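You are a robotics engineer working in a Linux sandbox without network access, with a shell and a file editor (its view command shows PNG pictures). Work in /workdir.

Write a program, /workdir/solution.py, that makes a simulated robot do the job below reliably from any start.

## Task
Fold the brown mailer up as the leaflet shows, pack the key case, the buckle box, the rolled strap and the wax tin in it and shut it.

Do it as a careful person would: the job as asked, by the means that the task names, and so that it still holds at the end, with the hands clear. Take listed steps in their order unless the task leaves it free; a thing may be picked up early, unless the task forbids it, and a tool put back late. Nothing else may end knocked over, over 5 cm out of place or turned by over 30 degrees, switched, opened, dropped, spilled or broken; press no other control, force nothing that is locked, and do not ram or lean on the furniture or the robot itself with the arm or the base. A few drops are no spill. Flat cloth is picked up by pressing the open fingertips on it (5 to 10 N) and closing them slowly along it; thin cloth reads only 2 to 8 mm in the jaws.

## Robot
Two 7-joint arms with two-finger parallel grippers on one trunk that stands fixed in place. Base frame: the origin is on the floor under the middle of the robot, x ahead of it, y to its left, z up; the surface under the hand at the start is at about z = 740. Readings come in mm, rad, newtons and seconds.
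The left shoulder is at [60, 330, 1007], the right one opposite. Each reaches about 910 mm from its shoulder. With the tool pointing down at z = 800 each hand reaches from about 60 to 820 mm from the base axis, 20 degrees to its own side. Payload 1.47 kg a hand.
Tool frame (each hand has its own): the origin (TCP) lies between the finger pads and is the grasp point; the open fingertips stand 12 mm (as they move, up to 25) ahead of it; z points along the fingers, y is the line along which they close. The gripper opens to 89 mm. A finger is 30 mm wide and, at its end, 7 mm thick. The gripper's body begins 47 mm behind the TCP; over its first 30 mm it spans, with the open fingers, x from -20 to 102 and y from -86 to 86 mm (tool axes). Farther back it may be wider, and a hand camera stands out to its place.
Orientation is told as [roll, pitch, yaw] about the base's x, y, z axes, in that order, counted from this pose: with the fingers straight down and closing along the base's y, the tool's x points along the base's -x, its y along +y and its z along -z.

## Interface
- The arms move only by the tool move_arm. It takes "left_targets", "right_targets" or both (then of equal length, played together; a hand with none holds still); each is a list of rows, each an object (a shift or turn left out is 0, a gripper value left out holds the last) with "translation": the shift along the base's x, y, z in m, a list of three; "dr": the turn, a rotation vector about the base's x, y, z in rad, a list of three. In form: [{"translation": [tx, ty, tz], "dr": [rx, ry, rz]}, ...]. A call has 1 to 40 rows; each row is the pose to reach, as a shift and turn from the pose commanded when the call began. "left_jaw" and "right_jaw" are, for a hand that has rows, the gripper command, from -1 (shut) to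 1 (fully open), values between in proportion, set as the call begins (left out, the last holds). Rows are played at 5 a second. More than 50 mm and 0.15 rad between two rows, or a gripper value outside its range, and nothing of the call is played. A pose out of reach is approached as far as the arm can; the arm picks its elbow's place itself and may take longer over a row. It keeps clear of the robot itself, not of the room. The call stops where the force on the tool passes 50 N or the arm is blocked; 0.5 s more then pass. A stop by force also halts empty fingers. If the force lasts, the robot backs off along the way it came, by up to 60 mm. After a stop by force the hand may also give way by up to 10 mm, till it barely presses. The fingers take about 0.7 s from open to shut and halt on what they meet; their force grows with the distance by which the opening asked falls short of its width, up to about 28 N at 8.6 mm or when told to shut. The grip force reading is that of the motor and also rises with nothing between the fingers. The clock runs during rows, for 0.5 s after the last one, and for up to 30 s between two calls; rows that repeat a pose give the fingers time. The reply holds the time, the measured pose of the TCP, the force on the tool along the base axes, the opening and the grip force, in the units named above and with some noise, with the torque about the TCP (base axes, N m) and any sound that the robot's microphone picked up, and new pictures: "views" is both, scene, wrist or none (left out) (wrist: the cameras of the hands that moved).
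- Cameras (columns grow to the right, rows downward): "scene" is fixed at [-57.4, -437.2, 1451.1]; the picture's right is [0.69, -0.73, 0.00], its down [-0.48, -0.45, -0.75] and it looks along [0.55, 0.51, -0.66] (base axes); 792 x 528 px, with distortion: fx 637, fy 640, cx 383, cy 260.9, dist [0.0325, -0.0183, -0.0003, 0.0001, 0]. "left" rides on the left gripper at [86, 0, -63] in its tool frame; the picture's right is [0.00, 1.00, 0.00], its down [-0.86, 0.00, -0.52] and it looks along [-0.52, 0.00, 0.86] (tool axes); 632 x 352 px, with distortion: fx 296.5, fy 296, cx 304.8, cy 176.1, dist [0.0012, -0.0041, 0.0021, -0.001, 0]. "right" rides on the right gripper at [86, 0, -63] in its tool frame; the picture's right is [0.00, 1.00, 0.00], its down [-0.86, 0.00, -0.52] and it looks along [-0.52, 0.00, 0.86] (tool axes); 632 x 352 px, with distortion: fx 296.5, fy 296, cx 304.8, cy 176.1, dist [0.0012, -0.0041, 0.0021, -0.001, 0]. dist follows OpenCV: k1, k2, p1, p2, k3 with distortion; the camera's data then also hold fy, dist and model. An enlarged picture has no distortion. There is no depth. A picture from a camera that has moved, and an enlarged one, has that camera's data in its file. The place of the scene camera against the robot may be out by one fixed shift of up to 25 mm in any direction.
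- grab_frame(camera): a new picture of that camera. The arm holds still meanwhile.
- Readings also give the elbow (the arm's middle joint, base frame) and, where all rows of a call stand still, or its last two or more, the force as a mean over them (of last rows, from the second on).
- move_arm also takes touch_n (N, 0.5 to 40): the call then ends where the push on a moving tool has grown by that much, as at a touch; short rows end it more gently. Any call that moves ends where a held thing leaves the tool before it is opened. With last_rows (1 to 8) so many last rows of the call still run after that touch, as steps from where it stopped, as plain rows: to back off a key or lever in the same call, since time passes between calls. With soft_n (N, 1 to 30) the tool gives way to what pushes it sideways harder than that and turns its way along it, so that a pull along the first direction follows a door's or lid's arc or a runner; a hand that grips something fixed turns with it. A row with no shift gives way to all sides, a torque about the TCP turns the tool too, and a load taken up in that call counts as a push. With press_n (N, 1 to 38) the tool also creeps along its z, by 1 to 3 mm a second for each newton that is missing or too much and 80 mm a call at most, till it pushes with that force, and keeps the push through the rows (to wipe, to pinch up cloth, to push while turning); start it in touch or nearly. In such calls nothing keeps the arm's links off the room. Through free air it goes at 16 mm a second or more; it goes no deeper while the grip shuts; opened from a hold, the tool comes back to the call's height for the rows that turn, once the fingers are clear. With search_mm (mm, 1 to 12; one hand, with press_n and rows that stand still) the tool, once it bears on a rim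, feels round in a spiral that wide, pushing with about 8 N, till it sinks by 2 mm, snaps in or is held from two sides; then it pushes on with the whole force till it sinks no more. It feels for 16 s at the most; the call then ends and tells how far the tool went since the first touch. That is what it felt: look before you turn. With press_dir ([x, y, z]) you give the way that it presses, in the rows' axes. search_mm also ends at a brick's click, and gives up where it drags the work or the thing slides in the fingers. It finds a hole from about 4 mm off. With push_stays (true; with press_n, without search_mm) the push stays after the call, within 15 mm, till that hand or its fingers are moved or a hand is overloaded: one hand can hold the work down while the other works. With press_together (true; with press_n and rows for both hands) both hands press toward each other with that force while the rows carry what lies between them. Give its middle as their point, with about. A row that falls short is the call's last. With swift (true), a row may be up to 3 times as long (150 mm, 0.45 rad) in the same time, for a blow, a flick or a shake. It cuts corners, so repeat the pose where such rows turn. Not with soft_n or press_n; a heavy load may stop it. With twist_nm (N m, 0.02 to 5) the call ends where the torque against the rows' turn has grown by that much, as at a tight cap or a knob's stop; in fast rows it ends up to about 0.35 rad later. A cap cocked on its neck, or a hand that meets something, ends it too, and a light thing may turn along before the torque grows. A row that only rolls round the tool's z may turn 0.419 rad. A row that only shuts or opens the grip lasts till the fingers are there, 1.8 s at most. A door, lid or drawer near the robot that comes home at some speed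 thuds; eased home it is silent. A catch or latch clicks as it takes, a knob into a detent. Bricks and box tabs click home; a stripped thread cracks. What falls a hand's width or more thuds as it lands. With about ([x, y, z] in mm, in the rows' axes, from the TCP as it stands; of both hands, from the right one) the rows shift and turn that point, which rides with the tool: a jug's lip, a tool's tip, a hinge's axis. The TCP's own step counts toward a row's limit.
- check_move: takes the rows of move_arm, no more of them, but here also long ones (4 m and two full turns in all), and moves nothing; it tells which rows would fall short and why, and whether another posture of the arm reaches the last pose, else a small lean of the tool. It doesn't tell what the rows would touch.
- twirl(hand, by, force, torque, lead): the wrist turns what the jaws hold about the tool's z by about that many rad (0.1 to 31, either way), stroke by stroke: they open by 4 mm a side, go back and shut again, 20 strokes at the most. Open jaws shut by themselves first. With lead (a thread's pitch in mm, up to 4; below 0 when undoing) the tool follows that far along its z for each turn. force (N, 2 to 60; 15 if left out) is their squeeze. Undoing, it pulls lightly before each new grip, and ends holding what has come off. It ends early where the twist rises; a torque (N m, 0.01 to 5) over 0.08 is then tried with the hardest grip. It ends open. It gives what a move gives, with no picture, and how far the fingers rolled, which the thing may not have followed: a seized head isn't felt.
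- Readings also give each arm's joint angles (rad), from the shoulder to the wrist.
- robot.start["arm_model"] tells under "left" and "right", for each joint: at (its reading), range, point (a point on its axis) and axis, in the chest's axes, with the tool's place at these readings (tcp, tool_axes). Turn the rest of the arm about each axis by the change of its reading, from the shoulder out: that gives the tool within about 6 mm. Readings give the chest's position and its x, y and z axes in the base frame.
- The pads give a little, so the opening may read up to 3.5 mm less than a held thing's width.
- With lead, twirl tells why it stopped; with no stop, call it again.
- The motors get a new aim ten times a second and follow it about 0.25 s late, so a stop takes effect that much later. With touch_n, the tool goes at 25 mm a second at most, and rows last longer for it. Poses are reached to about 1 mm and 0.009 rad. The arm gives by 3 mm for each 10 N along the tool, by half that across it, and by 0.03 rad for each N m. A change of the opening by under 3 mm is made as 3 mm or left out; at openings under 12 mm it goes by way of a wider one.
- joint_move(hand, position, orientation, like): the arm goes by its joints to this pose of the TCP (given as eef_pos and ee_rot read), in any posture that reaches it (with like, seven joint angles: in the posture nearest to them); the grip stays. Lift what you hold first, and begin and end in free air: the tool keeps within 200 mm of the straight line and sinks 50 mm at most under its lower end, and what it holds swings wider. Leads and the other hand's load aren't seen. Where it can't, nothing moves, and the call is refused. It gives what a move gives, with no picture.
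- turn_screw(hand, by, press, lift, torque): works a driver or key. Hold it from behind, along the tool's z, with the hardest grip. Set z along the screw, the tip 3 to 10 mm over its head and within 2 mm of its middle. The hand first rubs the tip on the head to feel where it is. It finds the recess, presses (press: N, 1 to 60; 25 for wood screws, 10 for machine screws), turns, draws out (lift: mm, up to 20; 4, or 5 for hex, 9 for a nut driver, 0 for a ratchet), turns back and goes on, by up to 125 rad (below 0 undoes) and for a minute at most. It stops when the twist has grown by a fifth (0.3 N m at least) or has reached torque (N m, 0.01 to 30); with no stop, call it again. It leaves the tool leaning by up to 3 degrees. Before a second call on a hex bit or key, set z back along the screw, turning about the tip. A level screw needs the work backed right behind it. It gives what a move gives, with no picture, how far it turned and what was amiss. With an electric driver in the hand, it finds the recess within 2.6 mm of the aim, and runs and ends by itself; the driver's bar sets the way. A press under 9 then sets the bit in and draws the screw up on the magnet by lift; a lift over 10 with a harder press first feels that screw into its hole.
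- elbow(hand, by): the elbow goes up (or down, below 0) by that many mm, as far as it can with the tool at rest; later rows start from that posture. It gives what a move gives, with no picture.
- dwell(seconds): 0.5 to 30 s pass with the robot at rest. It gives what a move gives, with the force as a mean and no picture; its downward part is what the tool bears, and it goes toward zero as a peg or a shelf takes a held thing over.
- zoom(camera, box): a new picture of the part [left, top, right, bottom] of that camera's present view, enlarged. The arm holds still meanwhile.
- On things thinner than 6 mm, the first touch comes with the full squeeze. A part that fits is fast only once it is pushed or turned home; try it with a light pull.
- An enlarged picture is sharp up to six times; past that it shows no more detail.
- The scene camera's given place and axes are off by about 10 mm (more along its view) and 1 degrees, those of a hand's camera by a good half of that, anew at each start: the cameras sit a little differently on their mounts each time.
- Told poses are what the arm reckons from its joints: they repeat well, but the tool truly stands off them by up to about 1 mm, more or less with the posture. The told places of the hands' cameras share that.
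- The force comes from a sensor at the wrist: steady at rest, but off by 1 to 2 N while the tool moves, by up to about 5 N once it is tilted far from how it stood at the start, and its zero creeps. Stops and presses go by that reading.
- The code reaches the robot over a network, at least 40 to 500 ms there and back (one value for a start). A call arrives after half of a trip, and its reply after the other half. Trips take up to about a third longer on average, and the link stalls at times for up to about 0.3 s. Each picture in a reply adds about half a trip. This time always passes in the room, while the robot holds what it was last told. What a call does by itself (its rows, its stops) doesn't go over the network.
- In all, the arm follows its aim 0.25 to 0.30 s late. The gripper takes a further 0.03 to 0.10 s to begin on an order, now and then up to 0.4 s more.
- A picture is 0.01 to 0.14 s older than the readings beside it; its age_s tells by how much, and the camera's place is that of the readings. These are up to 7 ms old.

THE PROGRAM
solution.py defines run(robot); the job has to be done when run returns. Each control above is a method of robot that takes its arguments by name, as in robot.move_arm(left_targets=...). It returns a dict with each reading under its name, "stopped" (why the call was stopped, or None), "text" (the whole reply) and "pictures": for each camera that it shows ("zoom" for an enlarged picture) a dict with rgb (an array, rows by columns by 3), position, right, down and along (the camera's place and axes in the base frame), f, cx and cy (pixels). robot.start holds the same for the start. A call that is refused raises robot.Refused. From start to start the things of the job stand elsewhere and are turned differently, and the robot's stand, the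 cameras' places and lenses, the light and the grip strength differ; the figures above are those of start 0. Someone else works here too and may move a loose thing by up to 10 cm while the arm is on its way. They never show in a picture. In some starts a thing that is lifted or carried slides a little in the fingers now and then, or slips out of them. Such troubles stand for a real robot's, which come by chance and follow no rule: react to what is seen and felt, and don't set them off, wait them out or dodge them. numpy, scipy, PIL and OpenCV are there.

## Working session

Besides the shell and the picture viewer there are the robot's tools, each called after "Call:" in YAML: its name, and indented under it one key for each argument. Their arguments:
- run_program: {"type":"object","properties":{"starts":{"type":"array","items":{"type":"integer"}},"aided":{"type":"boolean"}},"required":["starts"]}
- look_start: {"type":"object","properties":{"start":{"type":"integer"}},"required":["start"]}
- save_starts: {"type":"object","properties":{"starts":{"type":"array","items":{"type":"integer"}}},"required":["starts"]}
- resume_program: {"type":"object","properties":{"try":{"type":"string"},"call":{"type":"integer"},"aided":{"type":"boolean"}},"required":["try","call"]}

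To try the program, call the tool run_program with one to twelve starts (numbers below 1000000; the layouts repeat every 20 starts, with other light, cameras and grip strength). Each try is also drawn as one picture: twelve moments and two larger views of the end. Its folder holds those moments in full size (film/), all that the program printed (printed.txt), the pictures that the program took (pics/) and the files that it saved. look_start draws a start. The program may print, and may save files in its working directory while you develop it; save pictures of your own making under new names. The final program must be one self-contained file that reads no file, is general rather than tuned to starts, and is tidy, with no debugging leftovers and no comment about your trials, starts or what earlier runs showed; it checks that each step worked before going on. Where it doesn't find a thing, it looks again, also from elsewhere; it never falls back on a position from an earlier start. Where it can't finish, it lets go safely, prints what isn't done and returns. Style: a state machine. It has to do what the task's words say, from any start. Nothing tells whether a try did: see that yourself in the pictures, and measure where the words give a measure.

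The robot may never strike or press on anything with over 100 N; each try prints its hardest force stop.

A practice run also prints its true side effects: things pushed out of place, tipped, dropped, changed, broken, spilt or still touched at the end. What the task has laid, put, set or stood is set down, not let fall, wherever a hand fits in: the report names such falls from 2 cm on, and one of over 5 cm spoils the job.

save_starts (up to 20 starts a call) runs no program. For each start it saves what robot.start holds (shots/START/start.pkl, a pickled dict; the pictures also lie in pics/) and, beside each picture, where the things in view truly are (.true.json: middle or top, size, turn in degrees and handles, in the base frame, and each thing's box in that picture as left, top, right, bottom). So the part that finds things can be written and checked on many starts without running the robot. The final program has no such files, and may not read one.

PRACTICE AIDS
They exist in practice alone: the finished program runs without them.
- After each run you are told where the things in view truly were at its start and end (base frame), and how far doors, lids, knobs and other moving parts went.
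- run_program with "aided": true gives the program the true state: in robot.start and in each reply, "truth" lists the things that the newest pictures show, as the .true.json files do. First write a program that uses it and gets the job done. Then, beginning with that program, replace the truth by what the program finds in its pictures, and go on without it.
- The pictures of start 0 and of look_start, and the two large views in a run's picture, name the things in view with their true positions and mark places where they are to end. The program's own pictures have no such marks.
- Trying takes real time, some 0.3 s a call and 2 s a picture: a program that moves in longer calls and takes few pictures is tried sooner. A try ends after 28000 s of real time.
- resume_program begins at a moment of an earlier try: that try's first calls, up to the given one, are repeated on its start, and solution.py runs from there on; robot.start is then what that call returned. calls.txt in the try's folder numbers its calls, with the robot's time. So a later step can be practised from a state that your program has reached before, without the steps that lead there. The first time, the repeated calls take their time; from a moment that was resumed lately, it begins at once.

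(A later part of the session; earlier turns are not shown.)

Call:
run_program:
  starts: [42,43,45,46,59,50]
  aided: true

```text
start 42: the program ran to its end; ended at 1076 s after 575 calls; force stops 0; side effects: none; picture: runs/058_start42/film.png
truly, at the start (base frame, mm): brown mailer middle [426.0, 134.0, 741.0], turned -71.0 degrees; key case middle [360.0, -353.0, 758.0], turned 126.0 degrees; brown mailer inside top [430.0, 136.0, 743.0], turned -71.0 degrees; buckle box middle [435.0, -300.0, 759.0], turned 126.0 degrees; rolled strap middle [378.0, -222.0, 759.0], turned 126.0 degrees; wax tin middle [300.0, -272.0, 758.0], turned 126.0 degrees; brown mailer right front ear middle [380.0, -18.0, 741.0], turned to -0.0 degrees (shut 90.0, open 0.0); brown mailer front wall middle [336.0, 103.0, 741.0], turned to 0.0 degrees (shut 90.0, open 0.0); brown mailer right outer wall middle [471.0, 7.0, 741.0], turned to 0.0 degrees (shut 90.0, open 0.0); brown mailer right wall top middle [483.0, -26.0, 741.0], turned to 0.0 degrees (shut 90.0, open 0.0); brown mailer right inner wall middle [494.0, -58.0, 741.0], turned to 0.0 degrees (shut 90.0, open 0.0); spares board middle [376.0, -288.0, 744.0], turned 126.0 degrees; brown mailer right back ear middle [558.0, 44.0, 741.0], turned to 0.0 degrees (shut 90.0, open 0.0); brown mailer back wall middle [516.0, 166.0, 741.0], turned to -0.0 degrees (shut 90.0, open 0.0); brown mailer left front ear middle [295.0, 224.0, 741.0], turned to -0.0 degrees (shut 90.0, open 0.0); brown mailer left outer wall middle [381.0, 262.0, 741.0], turned to 0.0 degrees (shut 90.0, open 0.0)
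truly, at the end (base frame, mm): brown mailer middle [500.0, 148.0, 741.0], turned -68.0 degrees; key case middle [544.0, 106.0, 752.0], turned -158.0 degrees; brown mailer inside top [504.0, 150.0, 743.0], turned -68.0 degrees; buckle box middle [461.0, 202.0, 753.0], turned -159.0 degrees; rolled strap middle [521.0, 172.0, 753.0], turned 155.0 degrees; wax tin middle [474.0, 143.0, 752.0], turned -178.0 degrees; brown mailer lid middle [565.0, 175.0, 867.0], turned to -4.5 degrees (shut 90.0, open 0.0); brown mailer tuck flap middle [573.0, 178.0, 957.0], turned to -1.2 degrees (shut 90.0, open 0.0); brown mailer left wall top middle [462.0, 241.0, 805.0], turned to 88.5 degrees (shut 90.0, open 0.0); brown mailer front wall middle [440.0, 124.0, 773.0], turned to 89.4 degrees (shut 90.0, open 0.0); brown mailer left lid wing middle [522.0, 282.0, 868.0], turned to 1.0 degrees (shut 90.0, open 0.0); brown mailer right wall top middle [537.0, 55.0, 805.0], turned to 86.4 degrees (shut 90.0, open 0.0); brown mailer right lid wing middle [608.0, 68.0, 868.0], turned to 0.0 degrees (shut 90.0, open 0.0); brown mailer back wall middle [560.0, 172.0, 773.0], turned to 89.4 degrees (shut 90.0, open 0.0); brown mailer left inner wall middle [464.0, 238.0, 774.0], turned to 90.8 degrees (shut 90.0, open 0.0); brown mailer left front ear middle [429.0, 228.0, 772.0], turned to 89.6 degrees (shut 90.0, open 0.0)
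truly, parts that move: brown mailer right front ear turns from 90 (shut) to 0 (open) degrees: -0 at the start, -35.1 to 139.7 on the way, 89.6 at the end; brown mailer front wall turns from 90 (shut) to 0 (open) degrees: 0 at the start, 0 to 150.1 on the way, 89.4 at the end; brown mailer right outer wall turns from 90 (shut) to 0 (open) degrees: 0 at the start, 0 to 90.4 on the way, 89.6 at the end; brown mailer right wall top turns from 90 (shut) to 0 (open) degrees: 0 at the start, -0.7 to 99.4 on the way, 86.4 at the end; brown mailer right inner wall turns from 90 (shut) to 0 (open) degrees: 0 at the start, 0 to 110.2 on the way, 92.9 at the end; brown mailer right back ear turns from 90 (shut) to 0 (open) degrees: 0 at the start, 0 to 138.2 on the way, 89.6 at the end; brown mailer back wall turns from 90 (shut) to 0 (open) degrees: -0 at the start, -0 to 97.2 on the way, 89.4 at the end; brown mailer left front ear turns from 90 (shut) to 0 (open) degrees: -0 at the start, -35.1 to 138.5 on the way, 89.6 at the end
[209] lift the left side: the finger slipped off the edge
[506] pack the wax tin: it found no way there; nothing moved
[528] pack the wax tin: it found no way there; nothing moved
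[550] pack the wax tin: it found no way there; nothing moved
[572] pack the wax tin: it found no way there; nothing moved
Not done: pack the wax tin, check the goods, fold the wings in, fold the tuck, shut the lid, check the box
end pack the wax tin call 575 t 1076 shorts []

start 43: the program ran to its end; ended at 1010 s after 530 calls; force stops 0; side effects: none; picture: runs/058_start43/film.png
truly, at the start (base frame, mm): brown mailer middle [439.0, 241.0, 741.0], turned -76.0 degrees; key case middle [495.0, -271.0, 758.0], turned 140.0 degrees; brown mailer inside top [442.0, 242.0, 743.0], turned -76.0 degrees; buckle box middle [556.0, -203.0, 759.0], turned 140.0 degrees; rolled strap middle [482.0, -140.0, 759.0], turned 140.0 degrees; wax tin middle [418.0, -206.0, 758.0], turned 140.0 degrees; spares board middle [496.0, -204.0, 744.0], turned 140.0 degrees; brown mailer right front ear middle [379.0, 93.0, 741.0], turned to -0.0 degrees (shut 90.0, open 0.0); brown mailer right outer wall middle [472.0, 110.0, 741.0], turned to 0.0 degrees (shut 90.0, open 0.0); brown mailer front wall middle [346.0, 218.0, 741.0], turned to 0.0 degrees (shut 90.0, open 0.0); brown mailer right wall top middle [481.0, 77.0, 741.0], turned to 0.0 degrees (shut 90.0, open 0.0); brown mailer right inner wall middle [489.0, 43.0, 741.0], turned to 0.0 degrees (shut 90.0, open 0.0); brown mailer right back ear middle [562.0, 140.0, 741.0], turned to 0.0 degrees (shut 90.0, open 0.0); brown mailer back wall middle [531.0, 265.0, 741.0], turned to -0.0 degrees (shut 90.0, open 0.0); lining middle [429.0, -506.0, 755.0], its own corners [[391.0, -536.0, 741.0], [341.0, -469.0, 741.0], [392.0, -467.0, 768.0], [511.0, -581.0, 741.0]], 31% lying open; brown mailer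 left front ear middle [315.0, 342.0, 741.0], turned to -0.0 degrees (shut 90.0, open 0.0)
truly, at the end (base frame, mm): brown mailer right wall top middle [531.0, 53.0, 804.0], turned to 91.7 degrees (shut 90.0, open 0.0); brown mailer left wall top middle [451.0, 237.0, 805.0], turned to 89.0 degrees (shut 90.0, open 0.0); brown mailer right lid wing middle [528.0, 60.0, 779.0], turned to 89.0 degrees (shut 90.0, open 0.0); brown mailer left lid wing middle [454.0, 230.0, 779.0], turned to 89.0 degrees (shut 90.0, open 0.0); brown mailer right outer wall middle [532.0, 50.0, 773.0], turned to 89.6 degrees (shut 90.0, open 0.0); brown mailer left outer wall middle [450.0, 240.0, 773.0], turned to 89.6 degrees (shut 90.0, open 0.0); brown mailer right inner wall middle [529.0, 57.0, 773.0], turned to 87.7 degrees (shut 90.0, open 0.0); brown mailer left inner wall middle [453.0, 234.0, 774.0], turned to 90.4 degrees (shut 90.0, open 0.0); brown mailer lid middle [491.0, 145.0, 802.0], turned to 90.9 degrees (shut 90.0, open 0.0); brown mailer front wall middle [432.0, 120.0, 773.0], turned to 89.2 degrees (shut 90.0, open 0.0); brown mailer tuck flap middle [435.0, 121.0, 772.0], turned to 88.7 degrees (shut 90.0, open 0.0); brown mailer back wall middle [549.0, 170.0, 773.0], turned to 91.2 degrees (shut 90.0, open 0.0); spares board middle [496.0, -204.0, 744.0], turned 140.0 degrees
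truly, parts that move: brown mailer right front ear turns from 90 (shut) to 0 (open) degrees: -0 at the start, -37.6 to 139.5 on the way, 89.6 at the end; brown mailer right outer wall turns from 90 (shut) to 0 (open) degrees: 0 at the start, 0 to 90.4 on the way, 89.6 at the end; brown mailer front wall turns from 90 (shut) to 0 (open) degrees: 0 at the start, 0 to 150.7 on the way, 89.2 at the end; brown mailer right wall top turns from 90 (shut) to 0 (open) degrees: 0 at the start, -0.7 to 98.7 on the way, 91.7 at the end; brown mailer right inner wall turns from 90 (shut) to 0 (open) degrees: 0 at the start, 0 to 108.5 on the way, 87.7 at the end; brown mailer right back ear turns from 90 (shut) to 0 (open) degrees: 0 at the start, -0.6 to 138.3 on the way, 89.6 at the end; brown mailer back wall turns from 90 (shut) to 0 (open) degrees: -0 at the start, -0 to 99 on the way, 91.2 at the end; brown mailer left front ear turns from 90 (shut) to 0 (open) degrees: -0 at the start, -37.6 to 139.1 on the way, 89.6 at the end
end check the box call 530 t 1010 shorts []

start 45: the program ran to its end; ended at 1170 s after 540 calls; force stops 0; side effects: none; picture: runs/058_start45/film.png
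truly, at the start (base frame, mm): brown mailer middle [415.0, 307.0, 741.0], turned -131.0 degrees; key case middle [359.0, -131.0, 758.0], turned -16.0 degrees; brown mailer inside top [418.0, 304.0, 743.0], turned -131.0 degrees; buckle box middle [331.0, -219.0, 759.0], turned -16.0 degrees; rolled strap middle [424.0, -246.0, 759.0], turned -16.0 degrees; wax tin middle [456.0, -159.0, 758.0], turned -16.0 degrees; brown mailer back wall middle [487.0, 245.0, 741.0], turned to -0.0 degrees (shut 90.0, open 0.0); brown mailer left back ear middle [570.0, 343.0, 741.0], turned to 0.0 degrees (shut 90.0, open 0.0); brown mailer lid middle [558.0, 183.0, 741.0], turned to 0.0 degrees (shut 90.0, open 0.0); brown mailer right back ear middle [402.0, 148.0, 741.0], turned to 0.0 degrees (shut 90.0, open 0.0); brown mailer left outer wall middle [503.0, 409.0, 741.0], turned to 0.0 degrees (shut 90.0, open 0.0); brown mailer right outer wall middle [327.0, 205.0, 741.0], turned to 0.0 degrees (shut 90.0, open 0.0); brown mailer front wall middle [342.0, 369.0, 741.0], turned to 0.0 degrees (shut 90.0, open 0.0); brown mailer left wall top middle [525.0, 436.0, 741.0], turned to 0.0 degrees (shut 90.0, open 0.0); brown mailer left lid wing middle [634.0, 270.0, 741.0], turned to 0.0 degrees (shut 90.0, open 0.0); brown mailer right lid wing middle [484.0, 95.0, 741.0], turned to 0.0 degrees (shut 90.0, open 0.0)
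truly, at the end (base frame, mm): brown mailer right wall top middle [531.0, 53.0, 804.0], turned to 91.0 degrees (shut 90.0, open 0.0); brown mailer left wall top middle [454.0, 238.0, 805.0], turned to 89.9 degrees (shut 90.0, open 0.0); brown mailer right lid wing middle [528.0, 60.0, 779.0], turned to 89.0 degrees (shut 90.0, open 0.0); brown mailer left lid wing middle [457.0, 230.0, 779.0], turned to 89.0 degrees (shut 90.0, open 0.0); brown mailer right outer wall middle [532.0, 50.0, 773.0], turned to 89.6 degrees (shut 90.0, open 0.0); brown mailer left outer wall middle [453.0, 241.0, 773.0], turned to 89.6 degrees (shut 90.0, open 0.0); brown mailer right inner wall middle [529.0, 56.0, 773.0], turned to 88.3 degrees (shut 90.0, open 0.0); brown mailer left inner wall middle [455.0, 234.0, 773.0], turned to 89.5 degrees (shut 90.0, open 0.0); brown mailer lid middle [492.0, 145.0, 802.0], turned to 90.9 degrees (shut 90.0, open 0.0); brown mailer front wall middle [433.0, 120.0, 773.0], turned to 89.2 degrees (shut 90.0, open 0.0); brown mailer tuck flap middle [436.0, 122.0, 772.0], turned to 88.7 degrees (shut 90.0, open 0.0); brown mailer back wall middle [551.0, 169.0, 773.0], turned to 91.2 degrees (shut 90.0, open 0.0); spares board middle [386.0, -193.0, 744.0], turned -16.0 degrees; mailer leaflet middle [858.0, 198.0, 873.0], turned -80.0 degrees
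truly, parts that move: brown mailer back wall turns from 90 (shut) to 0 (open) degrees: -0 at the start, -0 to 100.1 on the way, 91.2 at the end; brown mailer left back ear turns from 90 (shut) to 0 (open) degrees: 0 at the start, -0.9 to 137.7 on the way, 89.6 at the end; brown mailer lid turns from 90 (shut) to 0 (open) degrees: 0 at the start, -17.6 to 90.9 on the way, 90.9 at the end; brown mailer right back ear turns from 90 (shut) to 0 (open) degrees: 0 at the start, -0.9 to 137.5 on the way, 89.6 at the end; brown mailer left outer wall turns from 90 (shut) to 0 (open) degrees: 0 at the start, -0.2 to 91.1 on the way, 89.6 at the end; brown mailer right outer wall turns from 90 (shut) to 0 (open) degrees: 0 at the start, 0 to 90.4 on the way, 89.6 at the end; brown mailer front wall turns from 90 (shut) to 0 (open) degrees: 0 at the start, 0 to 151.1 on the way, 89.2 at the end; brown mailer left wall top turns from 90 (shut) to 0 (open) degrees: 0 at the start, 0 to 98.3 on the way, 89.9 at the end
end check the box call 540 t 1170 shorts []

start 46: the program ran to its end; ended at 1124 s after 560 calls; force stops 1, the hardest at 50 N; side effects: none; picture: runs/058_start46/film.png
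truly, at the start (base frame, mm): brown mailer middle [449.0, 151.0, 741.0], turned -97.0 degrees; key case middle [635.0, -285.0, 758.0], turned -171.0 degrees; brown mailer inside top [453.0, 150.0, 743.0], turned -97.0 degrees; buckle box middle [623.0, -194.0, 759.0], turned -171.0 degrees; rolled strap middle [527.0, -209.0, 759.0], turned -171.0 degrees; wax tin middle [535.0, -301.0, 758.0], turned -171.0 degrees; brown mailer front wall middle [354.0, 162.0, 741.0], turned to 0.0 degrees (shut 90.0, open 0.0); brown mailer back wall middle [544.0, 140.0, 741.0], turned to -0.0 degrees (shut 90.0, open 0.0); brown mailer right outer wall middle [433.0, 17.0, 741.0], turned to 0.0 degrees (shut 90.0, open 0.0); brown mailer right front ear middle [340.0, 34.0, 741.0], turned to -0.0 degrees (shut 90.0, open 0.0); brown mailer right back ear middle [527.0, 12.0, 741.0], turned to 0.0 degrees (shut 90.0, open 0.0); brown mailer right wall top middle [429.0, -18.0, 741.0], turned to 0.0 degrees (shut 90.0, open 0.0); brown mailer left outer wall middle [465.0, 285.0, 741.0], turned to 0.0 degrees (shut 90.0, open 0.0); brown mailer left front ear middle [370.0, 290.0, 741.0], turned to -0.0 degrees (shut 90.0, open 0.0); brown mailer left back ear middle [557.0, 267.0, 741.0], turned to 0.0 degrees (shut 90.0, open 0.0); brown mailer right inner wall middle [425.0, -52.0, 741.0], turned to 0.0 degrees (shut 90.0, open 0.0)
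truly, at the end (base frame, mm): brown mailer middle [484.0, 149.0, 741.0], turned -67.0 degrees; brown mailer right wall top middle [522.0, 56.0, 804.0], turned to 93.4 degrees (shut 90.0, open 0.0); brown mailer left wall top middle [446.0, 242.0, 805.0], turned to 88.9 degrees (shut 90.0, open 0.0); brown mailer right lid wing middle [517.0, 62.0, 788.0], turned to 88.8 degrees (shut 90.0, open 0.0); brown mailer left lid wing middle [446.0, 233.0, 788.0], turned to 88.8 degrees (shut 90.0, open 0.0); brown mailer right outer wall middle [524.0, 53.0, 773.0], turned to 89.6 degrees (shut 90.0, open 0.0); brown mailer left outer wall middle [444.0, 245.0, 773.0], turned to 89.6 degrees (shut 90.0, open 0.0); brown mailer lid middle [485.0, 149.0, 811.0], turned to 82.8 degrees (shut 90.0, open 0.0); brown mailer tuck flap middle [428.0, 126.0, 790.0], turned to 96.0 degrees (shut 90.0, open 0.0); brown mailer front wall middle [425.0, 124.0, 773.0], turned to 89.3 degrees (shut 90.0, open 0.0); brown mailer back wall middle [543.0, 173.0, 773.0], turned to 91.1 degrees (shut 90.0, open 0.0); spares board middle [584.0, -241.0, 744.0], turned -171.0 degrees
truly, parts that move: brown mailer front wall turns from 90 (shut) to 0 (open) degrees: 0 at the start, 0 to 151.6 on the way, 89.3 at the end; brown mailer back wall turns from 90 (shut) to 0 (open) degrees: -0 at the start, -0 to 99.5 on the way, 91.1 at the end; brown mailer right outer wall turns from 90 (shut) to 0 (open) degrees: 0 at the start, 0 to 90.4 on the way, 89.6 at the end; brown mailer right front ear turns from 90 (shut) to 0 (open) degrees: -0 at the start, -41.2 to 141.8 on the way, 89.6 at the end; brown mailer right back ear turns from 90 (shut) to 0 (open) degrees: 0 at the start, -0.8 to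 140.8 on the way, 89.6 at the end; brown mailer right wall top turns from 90 (shut) to 0 (open) degrees: 0 at the start, -0.7 to 99.7 on the way, 93.4 at the end; brown mailer left outer wall turns from 90 (shut) to 0 (open) degrees: 0 at the start, -0.2 to 91.4 on the way, 89.6 at the end; brown mailer left front ear turns from 90 (shut) to 0 (open) degrees: -0 at the start, -41.2 to 138.9 on the way, 89.6 at the end
[236] lift the right side: the finger slipped off the edge
end check the box call 560 t 1124 shorts []

start 59: the program ran to its end; ended at 1083 s after 562 calls; force stops 1, the hardest at 50 N; side effects: none; picture: runs/058_start59/film.png
truly, at the start (base frame, mm): brown mailer middle [550.0, 254.0, 741.0], turned -84.0 degrees; key case middle [623.0, -220.0, 758.0], turned -127.0 degrees; brown mailer inside top [554.0, 254.0, 743.0], turned -84.0 degrees; buckle box middle [550.0, -163.0, 759.0], turned -127.0 degrees; rolled strap middle [492.0, -241.0, 759.0], turned -127.0 degrees; wax tin middle [562.0, -301.0, 758.0], turned -127.0 degrees; brown mailer right front ear middle [470.0, 116.0, 741.0], turned to -0.0 degrees (shut 90.0, open 0.0); brown mailer front wall middle [455.0, 244.0, 741.0], turned to 0.0 degrees (shut 90.0, open 0.0); brown mailer right outer wall middle [564.0, 120.0, 741.0], turned to 0.0 degrees (shut 90.0, open 0.0); brown mailer right wall top middle [568.0, 85.0, 741.0], turned to 0.0 degrees (shut 90.0, open 0.0); brown mailer right inner wall middle [571.0, 51.0, 741.0], turned to 0.0 degrees (shut 90.0, open 0.0); brown mailer left front ear middle [442.0, 372.0, 741.0], turned to -0.0 degrees (shut 90.0, open 0.0); brown mailer right back ear middle [657.0, 136.0, 741.0], turned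 to 0.0 degrees (shut 90.0, open 0.0); brown mailer back wall middle [645.0, 264.0, 741.0], turned to -0.0 degrees (shut 90.0, open 0.0); spares board middle [555.0, -223.0, 744.0], turned -127.0 degrees; brown mailer left outer wall middle [535.0, 388.0, 741.0], turned to 0.0 degrees (shut 90.0, open 0.0)
truly, at the end (base frame, mm): brown mailer right wall top middle [533.0, 55.0, 804.0], turned to 93.3 degrees (shut 90.0, open 0.0); brown mailer left wall top middle [457.0, 241.0, 805.0], turned to 89.0 degrees (shut 90.0, open 0.0); brown mailer right lid wing middle [530.0, 63.0, 779.0], turned to 89.0 degrees (shut 90.0, open 0.0); brown mailer left lid wing middle [460.0, 234.0, 779.0], turned to 89.0 degrees (shut 90.0, open 0.0); brown mailer right outer wall middle [535.0, 52.0, 773.0], turned to 89.6 degrees (shut 90.0, open 0.0); brown mailer left outer wall middle [456.0, 244.0, 773.0], turned to 89.6 degrees (shut 90.0, open 0.0); brown mailer right inner wall middle [532.0, 59.0, 773.0], turned to 86.0 degrees (shut 90.0, open 0.0); brown mailer left inner wall middle [459.0, 237.0, 774.0], turned to 90.4 degrees (shut 90.0, open 0.0); brown mailer lid middle [496.0, 148.0, 802.0], turned to 90.8 degrees (shut 90.0, open 0.0); brown mailer front wall middle [436.0, 124.0, 773.0], turned to 89.1 degrees (shut 90.0, open 0.0); brown mailer tuck flap middle [438.0, 125.0, 772.0], turned to 88.8 degrees (shut 90.0, open 0.0); brown mailer back wall middle [554.0, 172.0, 773.0], turned to 91.2 degrees (shut 90.0, open 0.0); spares board middle [555.0, -223.0, 744.0], turned -127.0 degrees
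truly, parts that move: brown mailer right front ear turns from 90 (shut) to 0 (open) degrees: -0 at the start, -36.8 to 138.4 on the way, 89.6 at the end; brown mailer front wall turns from 90 (shut) to 0 (open) degrees: 0 at the start, 0 to 150.5 on the way, 89.1 at the end; brown mailer right outer wall turns from 90 (shut) to 0 (open) degrees: 0 at the start, 0 to 90.4 on the way, 89.6 at the end; brown mailer right wall top turns from 90 (shut) to 0 (open) degrees: 0 at the start, -0.7 to 99.6 on the way, 93.3 at the end; brown mailer right inner wall turns from 90 (shut) to 0 (open) degrees: 0 at the start, 0 to 108.6 on the way, 86 at the end; brown mailer left front ear turns from 90 (shut) to 0 (open) degrees: -0 at the start, -36.8 to 139.6 on the way, 89.6 at the end; brown mailer right back ear turns from 90 (shut) to 0 (open) degrees: 0 at the start, -0.6 to 139 on the way, 89.6 at the end; brown mailer back wall turns from 90 (shut) to 0 (open) degrees: -0 at the start, -0 to 99.5 on the way, 91.2 at the end
[209] lift the left side: the finger slipped off the edge
end check the box call 562 t 1083 shorts []

start 50: the program ran to its end; ended at 1186 s after 526 calls; force stops 1, the hardest at 50 N; side effects: none; picture: runs/058_start50/film.png
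truly, at the start (base frame, mm): brown mailer middle [382.0, 216.0, 741.0], turned -94.0 degrees; key case middle [482.0, -222.0, 758.0], turned 96.0 degrees; brown mailer inside top [386.0, 216.0, 743.0], turned -94.0 degrees; buckle box middle [574.0, -214.0, 759.0], turned 96.0 degrees; rolled strap middle [563.0, -118.0, 759.0], turned 96.0 degrees; wax tin middle [471.0, -122.0, 758.0], turned 96.0 degrees; brown mailer back wall middle [477.0, 210.0, 741.0], turned to -0.0 degrees (shut 90.0, open 0.0); spares board middle [529.0, -174.0, 744.0], turned 96.0 degrees; brown mailer front wall middle [287.0, 222.0, 741.0], turned to 0.0 degrees (shut 90.0, open 0.0); brown mailer right outer wall middle [373.0, 81.0, 741.0], turned to 0.0 degrees (shut 90.0, open 0.0); brown mailer left outer wall middle [391.0, 351.0, 741.0], turned to 0.0 degrees (shut 90.0, open 0.0); brown mailer right back ear middle [467.0, 81.0, 741.0], turned to 0.0 degrees (shut 90.0, open 0.0); brown mailer left back ear middle [484.0, 338.0, 741.0], turned to 0.0 degrees (shut 90.0, open 0.0); brown mailer lid middle [571.0, 204.0, 741.0], turned to 0.0 degrees (shut 90.0, open 0.0); brown mailer right wall top middle [371.0, 46.0, 741.0], turned to 0.0 degrees (shut 90.0, open 0.0); brown mailer left wall top middle [393.0, 385.0, 741.0], turned to 0.0 degrees (shut 90.0, open 0.0)
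truly, at the end (base frame, mm): brown mailer right wall top middle [529.0, 53.0, 804.0], turned to 90.6 degrees (shut 90.0, open 0.0); brown mailer left wall top middle [449.0, 237.0, 805.0], turned to 88.8 degrees (shut 90.0, open 0.0); brown mailer right lid wing middle [526.0, 60.0, 779.0], turned to 89.0 degrees (shut 90.0, open 0.0); brown mailer left lid wing middle [452.0, 230.0, 779.0], turned to 89.0 degrees (shut 90.0, open 0.0); brown mailer right outer wall middle [531.0, 50.0, 773.0], turned to 89.6 degrees (shut 90.0, open 0.0); brown mailer left outer wall middle [448.0, 240.0, 773.0], turned to 89.6 degrees (shut 90.0, open 0.0); brown mailer left inner wall middle [451.0, 233.0, 774.0], turned to 90.6 degrees (shut 90.0, open 0.0); brown mailer right inner wall middle [528.0, 57.0, 773.0], turned to 88.8 degrees (shut 90.0, open 0.0); brown mailer lid middle [489.0, 145.0, 802.0], turned to 90.9 degrees (shut 90.0, open 0.0); spares board middle [529.0, -174.0, 744.0], turned 96.0 degrees; brown mailer front wall middle [430.0, 119.0, 773.0], turned to 89.2 degrees (shut 90.0, open 0.0); brown mailer tuck flap middle [433.0, 120.0, 772.0], turned to 88.7 degrees (shut 90.0, open 0.0); brown mailer back wall middle [547.0, 170.0, 773.0], turned to 91.2 degrees (shut 90.0, open 0.0); mailer leaflet middle [849.0, 174.0, 873.0], turned -77.0 degrees
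truly, parts that move: brown mailer back wall turns from 90 (shut) to 0 (open) degrees: -0 at the start, -0 to 102.1 on the way, 91.2 at the end; brown mailer front wall turns from 90 (shut) to 0 (open) degrees: 0 at the start, 0 to 149.7 on the way, 89.2 at the end; brown mailer right outer wall turns from 90 (shut) to 0 (open) degrees: 0 at the start, -0.1 to 90.4 on the way, 89.6 at the end; brown mailer left outer wall turns from 90 (shut) to 0 (open) degrees: 0 at the start, -0.2 to 91.4 on the way, 89.6 at the end; brown mailer right back ear turns from 90 (shut) to 0 (open) degrees: 0 at the start, -1.7 to 138 on the way, 89.6 at the end; brown mailer left back ear turns from 90 (shut) to 0 (open) degrees: 0 at the start, -1.3 to 138.7 on the way, 89.6 at the end; brown mailer lid turns from 90 (shut) to 0 (open) degrees: 0 at the start, -18.9 to 90.9 on the way, 90.9 at the end; brown mailer right wall top turns from 90 (shut) to 0 (open) degrees: 0 at the start, -0.6 to 99.1 on the way, 90.6 at the end
end check the box call 526 t 1185 shorts []
```

```bash
cd /workdir; awk '/== pack the wax tin/,0' runs/058_start42/trace.txt | head -20 | cut -c1-180; echo ----46; awk '/== fold the wings/,0' runs/058_start46/trace.txt | cut -c1-180; for s in 46 59 50; do grep -B4 -A3 'STOP' runs/058_start$s/trace.txt | cut -c1-220; echo; done
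```

```text
== pack the wax tin at call 462 t900
466 t907 L[0 0 -0]w0 R[1 0 0]w64 (500,148,-0) 22/0 
   good wax tin [ 300.5 -272.   749. ] 0.0 share 0.95 moved [0. 0. 0.] err [0.5 0.  0. ] 54.0
   MOVED wax tin [300.0, -272.0, 758.0] -> [393.0, -301.0, 758.0] 127.0 0
   good wax tin [ 301.5 -272.2  749. ] 0.0 share -1.02 moved [ 0.  -0.2  0. ] err [-93.5  29.8   0. ] 53.0
470 t911 L[0 -0 -0]w0 R[0 0 0]w89 (500,148,-0) 22/0 
475 t919 L[-0 0 -0]w0 R[1 -0 -0]w64 (500,148,-0) 22/0 
   good wax tin [ 396.  -302.5  749. ] 0.0 share 0.94 moved [0. 0. 0.] err [ 1.  -0.5  0. ] 53.0
   good wax tin [ 396.  -302.5  749. ] 0.0 share 0.91 moved [0. 0. 0.] err [ 1.  -0.5  0. ] 53.0
481 t926 L[0 0 -0]w0 R[0 -0 1]w44 (500,148,-0) 22/0 
   look [501.2 148.5  22.1] misfit 0.005 0.3s err [1.2 0.5 0.1] 
   good wax tin [478.7 145.1 820.1] 21.8 share 0.95 moved [ 2.1  0.8 -4. ] err [ 2.7  1.1 -2.9] 19.8
489 t941 L[0 0 -0]w0 R[1 -0 0]w44 (500,148,-0) 22/0  STOP stopped in row 11 (right hand): the force on the tool changed by as much as was asked; the
490 t943 L[0 0 -0]w0 R[1 -0 0]w48 (500,148,-0) 22/0 
== check the goods at call 491 t945
492 t949 L[0 -0 -0]w0 R[1 0 0]w0 (500,148,-0) 22/0 
   good key case [543.8 108.7 743. ] 18.1 share 0.99 moved [7.3 7.3 0. ] err [-0.2  2.7  0.5] -3.9
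   good buckle box [462.2 200.1 743. ] 20.9 share 0.97 moved [2.3 0.9 0. ] err [ 1.2 -1.9  0. ] -0.1
   good rolled strap [522.5 170.4 743. ] 10.0 share 1.00 moved [ 0.8 -1.4  0. ] err [ 1.5 -1.6  0. ] 35.0
   good wax tin [475.4 142.9 743. ] 22.1 share 0.53 moved [-1.7 -1.2  0. ] err [ 1.4 -0.1  0. ] 20.1
----46
== fold the wings in at call 484 t947
   look [500.4 149.6  22. ] misfit 0.014 0.4s err [0.4 1.6 0. ] {'RT': (88, 94), 'RI': (92, 86)}
494 t970 L[0 -1 1]w40 R[0 -1 -0]w40 (500,148,-0) 22/0 
   look [499.7 149.7  22. ] misfit 0.019 0.5s err [-0.3  1.7  0. ] {'RT': (88, 94), 'RI': (92, 86)}
500 t977 L[-0 -1 0]w3 R[0 -1 0]w3 (499,148,0) 22/0 lid=-1
   MOVED buckle box [458.0, 201.0, 753.0] -> [456.0, 206.0, 753.0] 21.0 0
   MOVED rolled strap [518.0, 172.0, 753.0] -> [517.0, 176.0, 753.0] -126.0 0
   MOVED wax tin [473.0, 143.0, 752.0] -> [467.0, 147.0, 752.0] -117.0 0
501 t982 L[1 2 0]w3 R[0 -3 0]w3 (498,152,-0) 20/0 LW=102 RW=98
502 t984 L[0 1 0]w12 R[-0 -3 0]w3 (497,153,-0) 20/0 LW=99
503 t985 L[-1 0 1]w12 R[0 -2 1]w3 (498,154,-0) 20/0 
504 t987 L[1 2 -0]w3 R[0 -3 1]w3 (498,153,0) 20/0 LW=103
505 t988 L[1 1 0]w3 R[0 -2 1]w12 (498,152,0) 19/0 RW=94
506 t990 L[1 1 0]w3 R[-0 -3 -1]w12 (499,152,0) 20/0 
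507 t992 L[1 2 1]w3 R[-0 -3 -0]w3 (500,152,0) 20/0 RW=98
   MOVED buckle box [456.0, 205.0, 753.0] -> [451.0, 202.0, 753.0] 22.0 0
   MOVED wax tin [468.0, 146.0, 752.0] -> [462.0, 142.0, 752.0] -116.0 0
508 t996 L[-1 1 0]w3 R[1 -4 3]w3 (500,151,0) 21/0 
509 t997 L[-2 2 -0]w3 R[1 -3 3]w3 (501,152,0) 21/0 LW=92 RW=90
510 t999 L[-0 -0 -1]w14 R[1 -2 3]w3 (499,152,-0) 21/0 LW=88
   MOVED key case [533.0, 104.0, 752.0] -> [531.0, 109.0, 754.0] 23.0 1
   MOVED buckle box [450.0, 202.0, 753.0] -> [449.0, 208.0, 757.0] 21.0 1
   MOVED rolled strap [516.0, 175.0, 753.0] -> [515.0, 180.0, 756.0] -125.0 1
   MOVED wax tin [460.0, 143.0, 752.0] -> [458.0, 150.0, 754.0] -116.0 1
511 t1002 L[1 -1 0]w14 R[-0 0 4]w3 (498,157,2) 20/1 RW=89 lid=43
512 t1007 L[1 -1 0]w0 R[-0 0 4]w3 (498,156,2) 21/1 
514 t1011 L[2 -1 2]w0 R[-0 -1 -0]w14 (497,155,-0) 21/0 RW=87 lid=41
   MOVED rolled strap [513.0, 179.0, 753.0] -> [509.0, 177.0, 753.0] -124.0 0
515 t1014 L[2 -1 1]w0 R[0 -1 0]w14 (493,154,-0) 22/0 back=91 lid=39
516 t1020 L[1 -1 5]w0 R[0 -1 -0]w14 (493,154,-0) 22/0 lid=65
517 t1023 L[1 -1 0]w0 R[0 -1 -0]w14 (490,153,-0) 22/0 lid=46
== fold the tuck at call 517 t1023
518 t1024 L[1 -1 1]w56 R[0 -1 0]w14 (490,153,-0) 22/0 
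   look [489.6 154.1  22.7] misfit 0.005 0.2s err [-0.4  1.1  0.7] {'RT': (88, 94), 'RI': (92, 86)}
524 t1034 L[1 -0 1]w56 R[1 -1 -0]w14 (488,152,-0) 23/0 
525 t1037 L[0 -0 0]w56 R[1 -1 -0]w50 (488,152,-0) 23/0 
526 t1039 L[0 -1 1]w56 R[1 -1 0]w3 (488,152,-0) 23/0 lid=44
527 t1040 L[4 0 2]w56 R[-2 -2 4]w3 (488,152,-0) 23/0 
528 t1048 L[4 -0 1]w56 R[-4 -2 2]w3 (488,152,-0) 23/0 tuck=95
530 t1055 L[0 -1 1]w56 R[1 -1 1]w3 (487,152,-0) 23/0 tuck=53
531 t1057 L[0 -1 1]w56 R[1 -1 -0]w24 (487,152,-0) 23/0 
== shut the lid at call 532 t1059
   look [487.6 152.6  23.1] misfit 0.011 0.3s err [0.6 0.6 0.1] {'RT': (88, 93), 'RI': (92, 86)}
536 t1067 L[0 -1 1]w56 R[0 -1 0]w54 (487,152,-0) 23/0 
537 t1070 L[0 -0 1]w56 R[-1 -1 1]w54 (487,152,-0) 23/0 lid=50 tuck=67
538 t1073 L[2 -0 1]w56 R[-2 0 2]w55 (489,153,-0) 23/0 lid=54 tuck=82
539 t1076 L[4 -1 2]w56 R[-4 -0 3]w55 (489,152,-0) 23/0 tuck=109
540 t1078 L[4 -0 2]w56 R[-3 -0 4]w55 (489,152,-0) 23/0 lid=58 tuck=111
541 t1081 L[1 -0 1]w56 R[1 -1 3]w56 (487,151,-0) 23/0 lid=64 tuck=109
542 t1083 L[0 -0 1]w56 R[-1 -1 5]w56 (487,151,-0) 23/0 lid=67 tuck=107
543 t1088 L[0 -0 1]w56 R[-0 -1 4]w56 (487,151,-0) 23/0 
544 t1090 L[0 -0 0]w56 R[0 -0 1]w54 (487,150,-0) 23/0 tuck=103 STOP stopped in row 4 (right hand): the held thing left the tool; the commanded pose is now the
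545 t1093 L[0 -1 0]w56 R[1 -2 4]w54 (486,150,-0) 23/0 lid=79 tuck=98
546 t1095 L[0 -1 0]w56 R[0 -0 0]w54 (486,150,-0) 23/0 
547 t1096 L[0 -1 0]w56 R[1 -0 -0]w0 (486,150,-0) 23/0 
548 t1102 L[0 -1 0]w56 R[-3 -5 21]w0 (486,150,-0) 23/0 lid=83 tuck=96
549 t1104 L[0 -1 0]w56 R[0 -1 -0]w0 (484,149,-0) 23/0 
== check the box at call 549 t1104
   measure [484.8 150.3  22.6] misfit 0.009 3.0s err [ 0.8  1.3 -0.4] {'lid': (92, 83), 'tuck': (89, 96), 'RT': (88, 93), 'RI': (92, 86)}
302 t613 L[0 -2 2]w40 R[-0 -0 4]w0 (471,208,-0) 18/0 LT=98 LI=43
303 t615 L[1 -3 1]w34 R[-0 -0 4]w0 (470,209,-0) 18/0 LI=54
304 t616 L[1 -1 2]w26 R[-0 -0 4]w0 (471,210,-0) 18/0 LI=60
305 t619 L[-0 -1 4]w20 R[-1 -1 3]w0 (472,210,-0) 17/0 LT=86 LI=80
306 t621 L[-0 -2 2]w10 R[-3 -1 8]w0 (474,209,0) 19/0 LT=70 LI=110 STOP stopped in row 5 (right hand): the force on the tool passed its limit at 50 N (the reading
307 t624 L[-5 -1 16]w10 R[1 -1 -0]w0 (474,208,-0) 18/0 LT=72 LI=108
308 t625 L[-0 -1 0]w30 R[0 -1 0]w0 (473,209,-0) 18/0 LT=77 LI=102
310 t628 L[-0 -1 0]w0 R[1 -1 -0]w0 (473,209,-0) 18/0 
--
353 t702 L[0 -1 27]w0 R[1 -2 -0]w60 (473,210,-0) 18/0 
354 t707 L[-0 -1 27]w0 R[1 -2 1]w60 (473,210,-0) 18/0 RO=90 RT=66 RI=12
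355 t709 L[-0 -1 27]w0 R[1 -2 1]w53 (473,210,-0) 18/0 RBE=90 RT=92 RI=10
356 t710 L[-0 -0 27]w0 R[-0 -3 5]w45 (473,210,-0) 18/0 RT=100 RI=19
357 t712 L[-0 -0 27]w0 R[1 -0 3]w40 (473,210,-0) 18/0 RI=35 STOP stopped in row 4 (right hand): the held thing left the tool; the commanded pose is now the
358 t714 L[-1 1 30]w0 R[0 2 1]w39 (473,210,-0) 18/0 RI=39
359 t715 L[-1 1 31]w0 R[0 1 2]w34 (473,210,-0) 18/0 RI=50
360 t717 L[-1 1 31]w0 R[-0 -1 3]w27 (473,210,-0) 18/0 RI=58
--
   good key case [ 635.2 -286.2  749. ] -171.5 share 0.95 moved [0. 0. 0.] err [ 0.2 -1.2  0.5] -0.5
404 t800 L[0 -0 -0]w0 R[1 -1 -0]w50 (499,149,-0) 22/0 
   look [501.3 149.4  22.2] misfit 0.003 0.3s err [2.3 0.4 0.2] {'RT': (88, 94), 'RI': (92, 86)}
   good key case [524.5 131.3 824. ] 22.1 share 1.01 moved [0. 0. 0.] err [ 1.5 -0.7 -0.5] 0.1
412 t816 L[-0 -1 0]w0 R[0 -0 -0]w50 (499,149,-0) 22/0  STOP stopped in row 9 (right hand): the force on the tool changed by as much as was asked; the 
413 t818 L[0 -1 -0]w0 R[1 -1 -0]w55 (499,149,-0) 22/0 
415 t825 L[0 -0 0]w0 R[0 -1 -0]w16 (499,149,-0) 22/0 
   MOVED key case [525.0, 132.0, 752.0] -> [538.0, 103.0, 752.0] 23.0 0
--
   good buckle box [ 622.8 -194.5  749. ] 9.0 share 0.98 moved [-0.   0.2  0. ] err [-0.2 -0.5  0. ] 0.0
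428 t848 L[1 -0 0]w0 R[0 -1 -0]w40 (500,148,-0) 22/0 
   look [501.7 148.   22.2] misfit 0.004 0.3s err [ 1.7 -0.   0.2] {'RT': (88, 94), 'RI': (92, 86)}
   good buckle box [473.3 169.  823.1] 21.8 share 1.00 moved [ 0.5  0.2 -0. ] err [ 1.3 -1.1 -0.9] -0.2
436 t865 L[0 -1 0]w0 R[0 -1 0]w40 (500,148,-0) 22/0  STOP stopped in row 10 (right hand): the force on the tool changed by as much as was asked; the
437 t867 L[0 -1 0]w0 R[0 -1 0]w45 (500,148,-0) 22/0 
439 t873 L[0 -0 -0]w0 R[0 -1 -0]w16 (500,148,-0) 22/0 
   MOVED buckle box [472.0, 170.0, 753.0] -> [459.0, 200.0, 753.0] 23.0 0
--
   good rolled strap [ 528.  -210.8  749. ] 0.0 share 0.96 moved [0. 0. 0.] err [ 1.  -1.8  0. ] -9.0
452 t895 L[0 -1 0]w0 R[0 -1 0]w50 (500,148,-0) 22/0 
   look [501.9 148.8  22.2] misfit 0.004 0.3s err [1.9 0.8 0.2] {'RT': (88, 94), 'RI': (92, 86)}
   good rolled strap [521.9 171.6 824.6] 10.5 share 1.00 moved [-1.2 -0.2 -0. ] err [ 1.9 -0.4  0.6] -46.5
460 t908 L[0 -1 0]w0 R[0 -1 0]w50 (500,148,-0) 22/0  STOP stopped in row 6 (right hand): the force on the tool changed by as much as was asked; the 
461 t909 L[0 -1 0]w0 R[0 -1 -0]w56 (500,148,-0) 22/0 
== pack the wax tin at call 462 t911
466 t918 L[0 -1 0]w0 R[1 -1 -1]w64 (500,148,-0) 22/0 
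--
   good wax tin [ 536.2 -303.   749. ] 0.0 share 0.94 moved [0. 0. 0.] err [ 1.2 -2.   0. ] -9.0
472 t925 L[0 -1 0]w0 R[0 -1 0]w44 (500,148,-0) 22/0 
   look [501.5 148.5  22.2] misfit 0.004 0.3s err [1.5 0.5 0.2] {'RT': (88, 94), 'RI': (92, 86)}
   good wax tin [478.5 145.  821.9] 22.2 share 0.95 moved [ 1.2  0.5 -2.2] err [ 3.5 -0.  -2.1] -41.8
480 t939 L[0 -1 0]w0 R[0 -1 1]w44 (500,148,-0) 22/0  STOP stopped in row 11 (right hand): the force on the tool changed by as much as was asked; the
481 t941 L[0 -1 0]w0 R[0 -1 0]w49 (500,148,-0) 22/0 
== check the goods at call 482 t943
483 t947 L[0 -1 0]w0 R[0 -1 0]w0 (500,148,-0) 22/0 
--
540 t1078 L[4 -0 2]w56 R[-3 -0 4]w55 (489,152,-0) 23/0 lid=58 tuck=111
541 t1081 L[1 -0 1]w56 R[1 -1 3]w56 (487,151,-0) 23/0 lid=64 tuck=109
542 t1083 L[0 -0 1]w56 R[-1 -1 5]w56 (487,151,-0) 23/0 lid=67 tuck=107
543 t1088 L[0 -0 1]w56 R[-0 -1 4]w56 (487,151,-0) 23/0 
544 t1090 L[0 -0 0]w56 R[0 -0 1]w54 (487,150,-0) 23/0 tuck=103 STOP stopped in row 4 (right hand): the held thing left the tool; the commanded pose is now the
545 t1093 L[0 -1 0]w56 R[1 -2 4]w54 (486,150,-0) 23/0 lid=79 tuck=98
546 t1095 L[0 -1 0]w56 R[0 -0 0]w54 (486,150,-0) 23/0 
547 t1096 L[0 -1 0]w56 R[1 -0 -0]w0 (486,150,-0) 23/0 

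   look [471.5 210.   18. ] misfit 0.006 0.5s err [0.5 1.  0. ] 
   look [471.6 210.2  18.1] misfit 0.005 0.7s err [0.6 1.2 0.1] 
200 t421 L[0 -1 0]w0 R[0 -0 18]w0 (472,209,-0) 18/0 
201 t422 L[0 -1 0]w0 R[2 -1 23]w0 (472,209,-0) 18/0 
203 t425 L[-0 -0 1]w0 R[-0 -0 2]w0 (471,208,-0) 18/0  STOP stopped in row 2 (left hand): the force on the tool passed its limit at 50 N (the readings
204 t427 L[0 -1 -0]w0 R[0 -0 2]w0 (472,209,-0) 17/0 
205 t428 L[-0 -1 0]w0 R[0 -0 2]w0 (473,209,-0) 17/0 
209 t434 L[0 -0 -0]w0 R[-0 -0 2]w0 (473,209,-0) 17/0 
--
406 t777 L[0 -0 0]w0 R[-0 0 2]w50 (501,149,-0) 22/0 
407 t779 L[0 -0 0]w0 R[-0 0 1]w50 (501,149,-0) 22/0 
   look [501.5 149.9  21.9] misfit 0.003 0.3s err [ 0.5  0.9 -0.1] {'RT': (88, 94), 'RI': (92, 86)}
   good key case [519.6 128.5 826.8] 21.8 share 0.90 moved [-6.5 -2.6  2.8] err [-8.4 -3.5  2.3] -0.2
414 t791 L[0 -0 0]w0 R[-1 0 2]w50 (501,149,-0) 22/0  STOP stopped in row 8 (right hand): the force on the tool changed by as much as was asked; the 
415 t793 L[0 -0 0]w0 R[-1 0 1]w55 (501,149,-0) 22/0 
417 t800 L[0 -0 0]w0 R[-1 0 1]w16 (501,149,-0) 22/0 
   MOVED key case [533.0, 135.0, 752.0] -> [546.0, 105.0, 752.0] 22.0 0
--
430 t819 L[-0 -0 0]w0 R[-0 0 2]w40 (502,148,-0) 22/0 
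431 t821 L[-0 -0 0]w0 R[-0 0 1]w40 (502,148,-0) 22/0 
   look [501.9 148.2  22. ] misfit 0.004 0.3s err [-0.1  0.2 -0. ] {'RT': (88, 94), 'RI': (92, 86)}
   good buckle box [470.2 167.5 822.6] 21.8 share 0.98 moved [-3.  -1.2 -1.5] err [-1.8 -0.5 -0.4] -0.2
438 t834 L[0 0 0]w0 R[-1 0 1]w40 (502,148,-0) 22/0  STOP stopped in row 10 (right hand): the force on the tool changed by as much as was asked; the
439 t836 L[0 0 0]w0 R[-0 0 1]w45 (502,148,-0) 22/0 
441 t842 L[0 -0 0]w0 R[-0 0 1]w16 (502,148,-0) 22/0 
   MOVED buckle box [475.0, 170.0, 753.0] -> [464.0, 200.0, 753.0] 22.0 0
--
454 t862 L[-0 -0 0]w0 R[-1 1 2]w51 (501,148,-0) 22/0 
455 t863 L[0 -0 -0]w0 R[-1 1 1]w51 (501,148,-0) 22/0 
   look [502.3 148.7  22. ] misfit 0.005 0.3s err [ 1.3  0.7 -0. ] {'RT': (88, 94), 'RI': (92, 86)}
   good rolled strap [521.5 172.3 824.8] 9.7 share 0.98 moved [-2.  -0.3 -0. ] err [-2.5 -0.7 -0.2] -78.3
462 t875 L[0 0 0]w0 R[-1 0 2]w51 (501,148,-0) 22/0  STOP stopped in row 9 (right hand): the force on the tool changed by as much as was asked; the 
463 t877 L[0 -0 0]w0 R[-1 0 1]w57 (501,148,-0) 22/0 
== pack the wax tin at call 464 t879
468 t885 L[-0 -0 0]w0 R[-0 0 1]w64 (501,148,-0) 22/0 
--
   good wax tin [ 561.8 -300.2  749. ] 0.0 share 0.96 moved [0. 0. 0.] err [-0.2  0.8  0. ] -53.0
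474 t892 L[-0 -0 0]w0 R[-0 0 1]w44 (501,148,-0) 22/0 
   look [501.8 148.8  22. ] misfit 0.005 0.3s err [ 0.8  0.8 -0. ] {'RT': (88, 94), 'RI': (92, 86)}
   good wax tin [478.6 145.1 821.4] 21.6 share 0.94 moved [ 1.4  0.5 -2. ] err [-0.3  0.1 -1.6] -87.4
482 t906 L[-0 -0 0]w0 R[-0 0 2]w44 (501,148,-0) 22/0  STOP stopped in row 11 (right hand): the force on the tool changed by as much as was asked; the
483 t907 L[-0 -0 0]w0 R[-0 0 1]w49 (501,148,-0) 22/0 
== check the goods at call 484 t909
485 t913 L[-0 -0 0]w0 R[-0 1 1]w0 (501,148,-0) 22/0 
--
541 t1038 L[3 -0 -0]w56 R[-4 0 3]w54 (498,150,-0) 23/0 tuck=112
542 t1040 L[2 -0 0]w56 R[-2 0 4]w55 (497,150,-0) 23/0 lid=57 tuck=113
543 t1043 L[-1 0 -1]w56 R[-0 1 5]w56 (496,149,-0) 23/0 lid=63 tuck=111
544 t1045 L[-1 0 -1]w56 R[-2 -0 6]w56 (496,149,-0) 23/0 lid=67 tuck=109
546 t1051 L[-1 0 -1]w56 R[1 1 2]w54 (496,148,-0) 22/0 tuck=103 STOP stopped in row 5 (right hand): the held thing left the tool; the commanded pose is now the
547 t1054 L[-1 -0 -1]w56 R[1 -1 7]w54 (496,148,-0) 22/0 lid=79 tuck=99
548 t1056 L[-1 0 -1]w56 R[0 0 1]w54 (496,148,-0) 22/0 
549 t1057 L[-1 0 -1]w56 R[0 0 1]w0 (496,148,-0) 22/0 

270 t630 L[-1 -1 1]w46 R[-2 -0 3]w0 (472,209,-0) 18/0 LO=88 LT=92 LI=33
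271 t632 L[1 -1 2]w40 R[-2 0 3]w0 (472,210,-0) 18/0 LT=96 LI=45
272 t634 L[-0 -2 1]w34 R[-1 0 3]w0 (472,211,-0) 18/0 LI=54
273 t636 L[1 1 2]w25 R[-2 -0 3]w0 (473,211,-0) 18/0 LI=61
274 t637 L[-1 2 4]w20 R[-1 -0 2]w0 (475,209,-0) 18/0 LT=84 LI=82 STOP stopped in row 3 (right hand): the force on the tool passed its limit at 50 N (the reading
275 t641 L[-0 -1 -1]w10 R[-1 -0 2]w0 (473,209,0) 18/0 RBE=77 LT=71 LI=110
276 t644 L[-7 0 16]w10 R[-1 -1 1]w0 (474,209,-0) 18/0 LT=72 LI=108
277 t645 L[-0 -0 -0]w30 R[-1 -0 1]w0 (474,209,-0) 18/0 LT=77 LI=103
--
   good key case [ 482.  -222.5  749. ] 96.0 share 0.99 moved [-0.   0.2  0. ] err [-0.  -0.5  0.5] 0.0
351 t792 L[-0 -0 -1]w0 R[-0 0 0]w50 (499,150,-0) 22/0 
   look [500.6 149.8  22.2] misfit 0.004 0.4s err [ 1.6 -0.2  0.2] 
   good key case [516.5 128.  826.9] 21.8 share 0.91 moved [-7.2 -2.9  2.5] err [-7.5 -4.   2.4] -0.2
359 t809 L[-0 -0 -0]w0 R[-1 0 1]w50 (500,150,-0) 22/0  STOP stopped in row 7 (right hand): the force on the tool changed by as much as was asked; the 
360 t811 L[-0 -0 -1]w0 R[-1 0 0]w55 (500,150,-0) 22/0 
362 t818 L[-0 -0 -0]w0 R[-1 -0 -1]w16 (500,150,-0) 22/0 
   MOVED key case [532.0, 135.0, 752.0] -> [545.0, 107.0, 752.0] -158.0 0
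--
   good buckle box [ 573.1 -214.9  749. ] 96.5 share 0.98 moved [0. 0. 0.] err [-0.9 -0.9  0. ] 0.5
394 t884 L[-0 -0 -1]w0 R[0 0 -0]w40 (501,148,-0) 22/0 
   look [501.8 147.9  22.2] misfit 0.005 0.3s err [ 0.8 -0.1  0.2] 
   good buckle box [471.4 167.4 823.3] 22.2 share 0.98 moved [-1.6 -0.7 -0.8] err [-1.6 -1.6  0.3] 0.2
402 t900 L[-0 -0 -0]w0 R[-0 0 0]w40 (501,148,-0) 22/0  STOP stopped in row 6 (right hand): the force on the tool changed by as much as was asked; the 
403 t902 L[-0 -0 -1]w0 R[-1 0 -0]w45 (501,148,-0) 22/0 
405 t909 L[-1 -0 -0]w0 R[-1 0 -0]w16 (501,148,-0) 22/0 
   MOVED buckle box [475.0, 170.0, 753.0] -> [463.0, 200.0, 753.0] -158.0 0
--
418 t933 L[-0 -0 -1]w0 R[-1 -0 0]w51 (501,149,-0) 22/0 
   look [502.  148.4  22.2] misfit 0.004 0.3s err [ 1.  -0.6  0.2] 
423 t941 L[-0 -0 -1]w0 R[-1 0 -0]w50 (501,149,-0) 22/0 
   good rolled strap [521.5 171.6 824. ] 10.1 share 0.99 moved [-0.7 -0.1 -0. ] err [-0.5 -0.4  0. ] 75.1
426 t947 L[-0 -0 -0]w0 R[-1 0 0]w50 (501,149,-0) 22/0  STOP stopped in row 10 (right hand): the force on the tool changed by as much as was asked; the
427 t949 L[-0 -0 -1]w0 R[-1 -0 -0]w56 (501,149,-0) 22/0 
== pack the wax tin at call 428 t951
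432 t958 L[-0 -0 -1]w0 R[-0 0 -0]w64 (501,149,-0) 22/0 
--
   good wax tin [ 471.5 -122.8  749. ] 0.0 share 0.95 moved [0.2 0.  0. ] err [ 0.5 -0.8  0. ] 84.0
438 t967 L[-0 -0 -0]w0 R[-1 0 0]w44 (501,149,-0) 22/0 
   look [501.8 148.6  22.2] misfit 0.005 0.2s err [ 0.8 -0.4  0.2] 
   good wax tin [477.1 143.3 824.1] 21.9 share 0.93 moved [-0.2 -0.1  0. ] err [ 0.1 -0.7  0.1] 73.9
446 t982 L[-0 -1 -0]w0 R[-0 1 0]w44 (501,149,-0) 22/0  STOP stopped in row 10 (right hand): the force on the tool changed by as much as was asked; the
447 t984 L[-0 -0 -0]w0 R[-1 0 -0]w49 (501,149,-0) 22/0 
== check the goods at call 448 t987
449 t991 L[-0 -0 -0]w0 R[-0 0 0]w0 (501,149,-0) 22/0 
--
506 t1136 L[4 -0 0]w56 R[-4 -0 4]w55 (492,147,-0) 24/0 lid=58
507 t1139 L[2 -0 1]w56 R[-1 0 3]w56 (490,146,-0) 24/0 lid=64
508 t1141 L[1 -1 -0]w56 R[-3 -0 5]w56 (490,146,-0) 24/0 lid=67 tuck=109
509 t1145 L[-0 -1 -0]w56 R[-3 -0 4]w56 (490,146,-0) 24/0 
510 t1147 L[0 -1 -0]w56 R[0 1 1]w54 (490,145,-0) 24/0 tuck=103 STOP stopped in row 4 (right hand): the held thing left the tool; the commanded pose is now the
511 t1150 L[0 -0 -0]w56 R[0 -0 3]w54 (489,145,-0) 24/0 lid=80 tuck=98
512 t1153 L[0 -0 -0]w56 R[-0 1 -0]w54 (489,145,-0) 24/0 
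513 t1154 L[-0 -0 -0]w56 R[-1 0 0]w0 (489,145,-0) 24/0 
```

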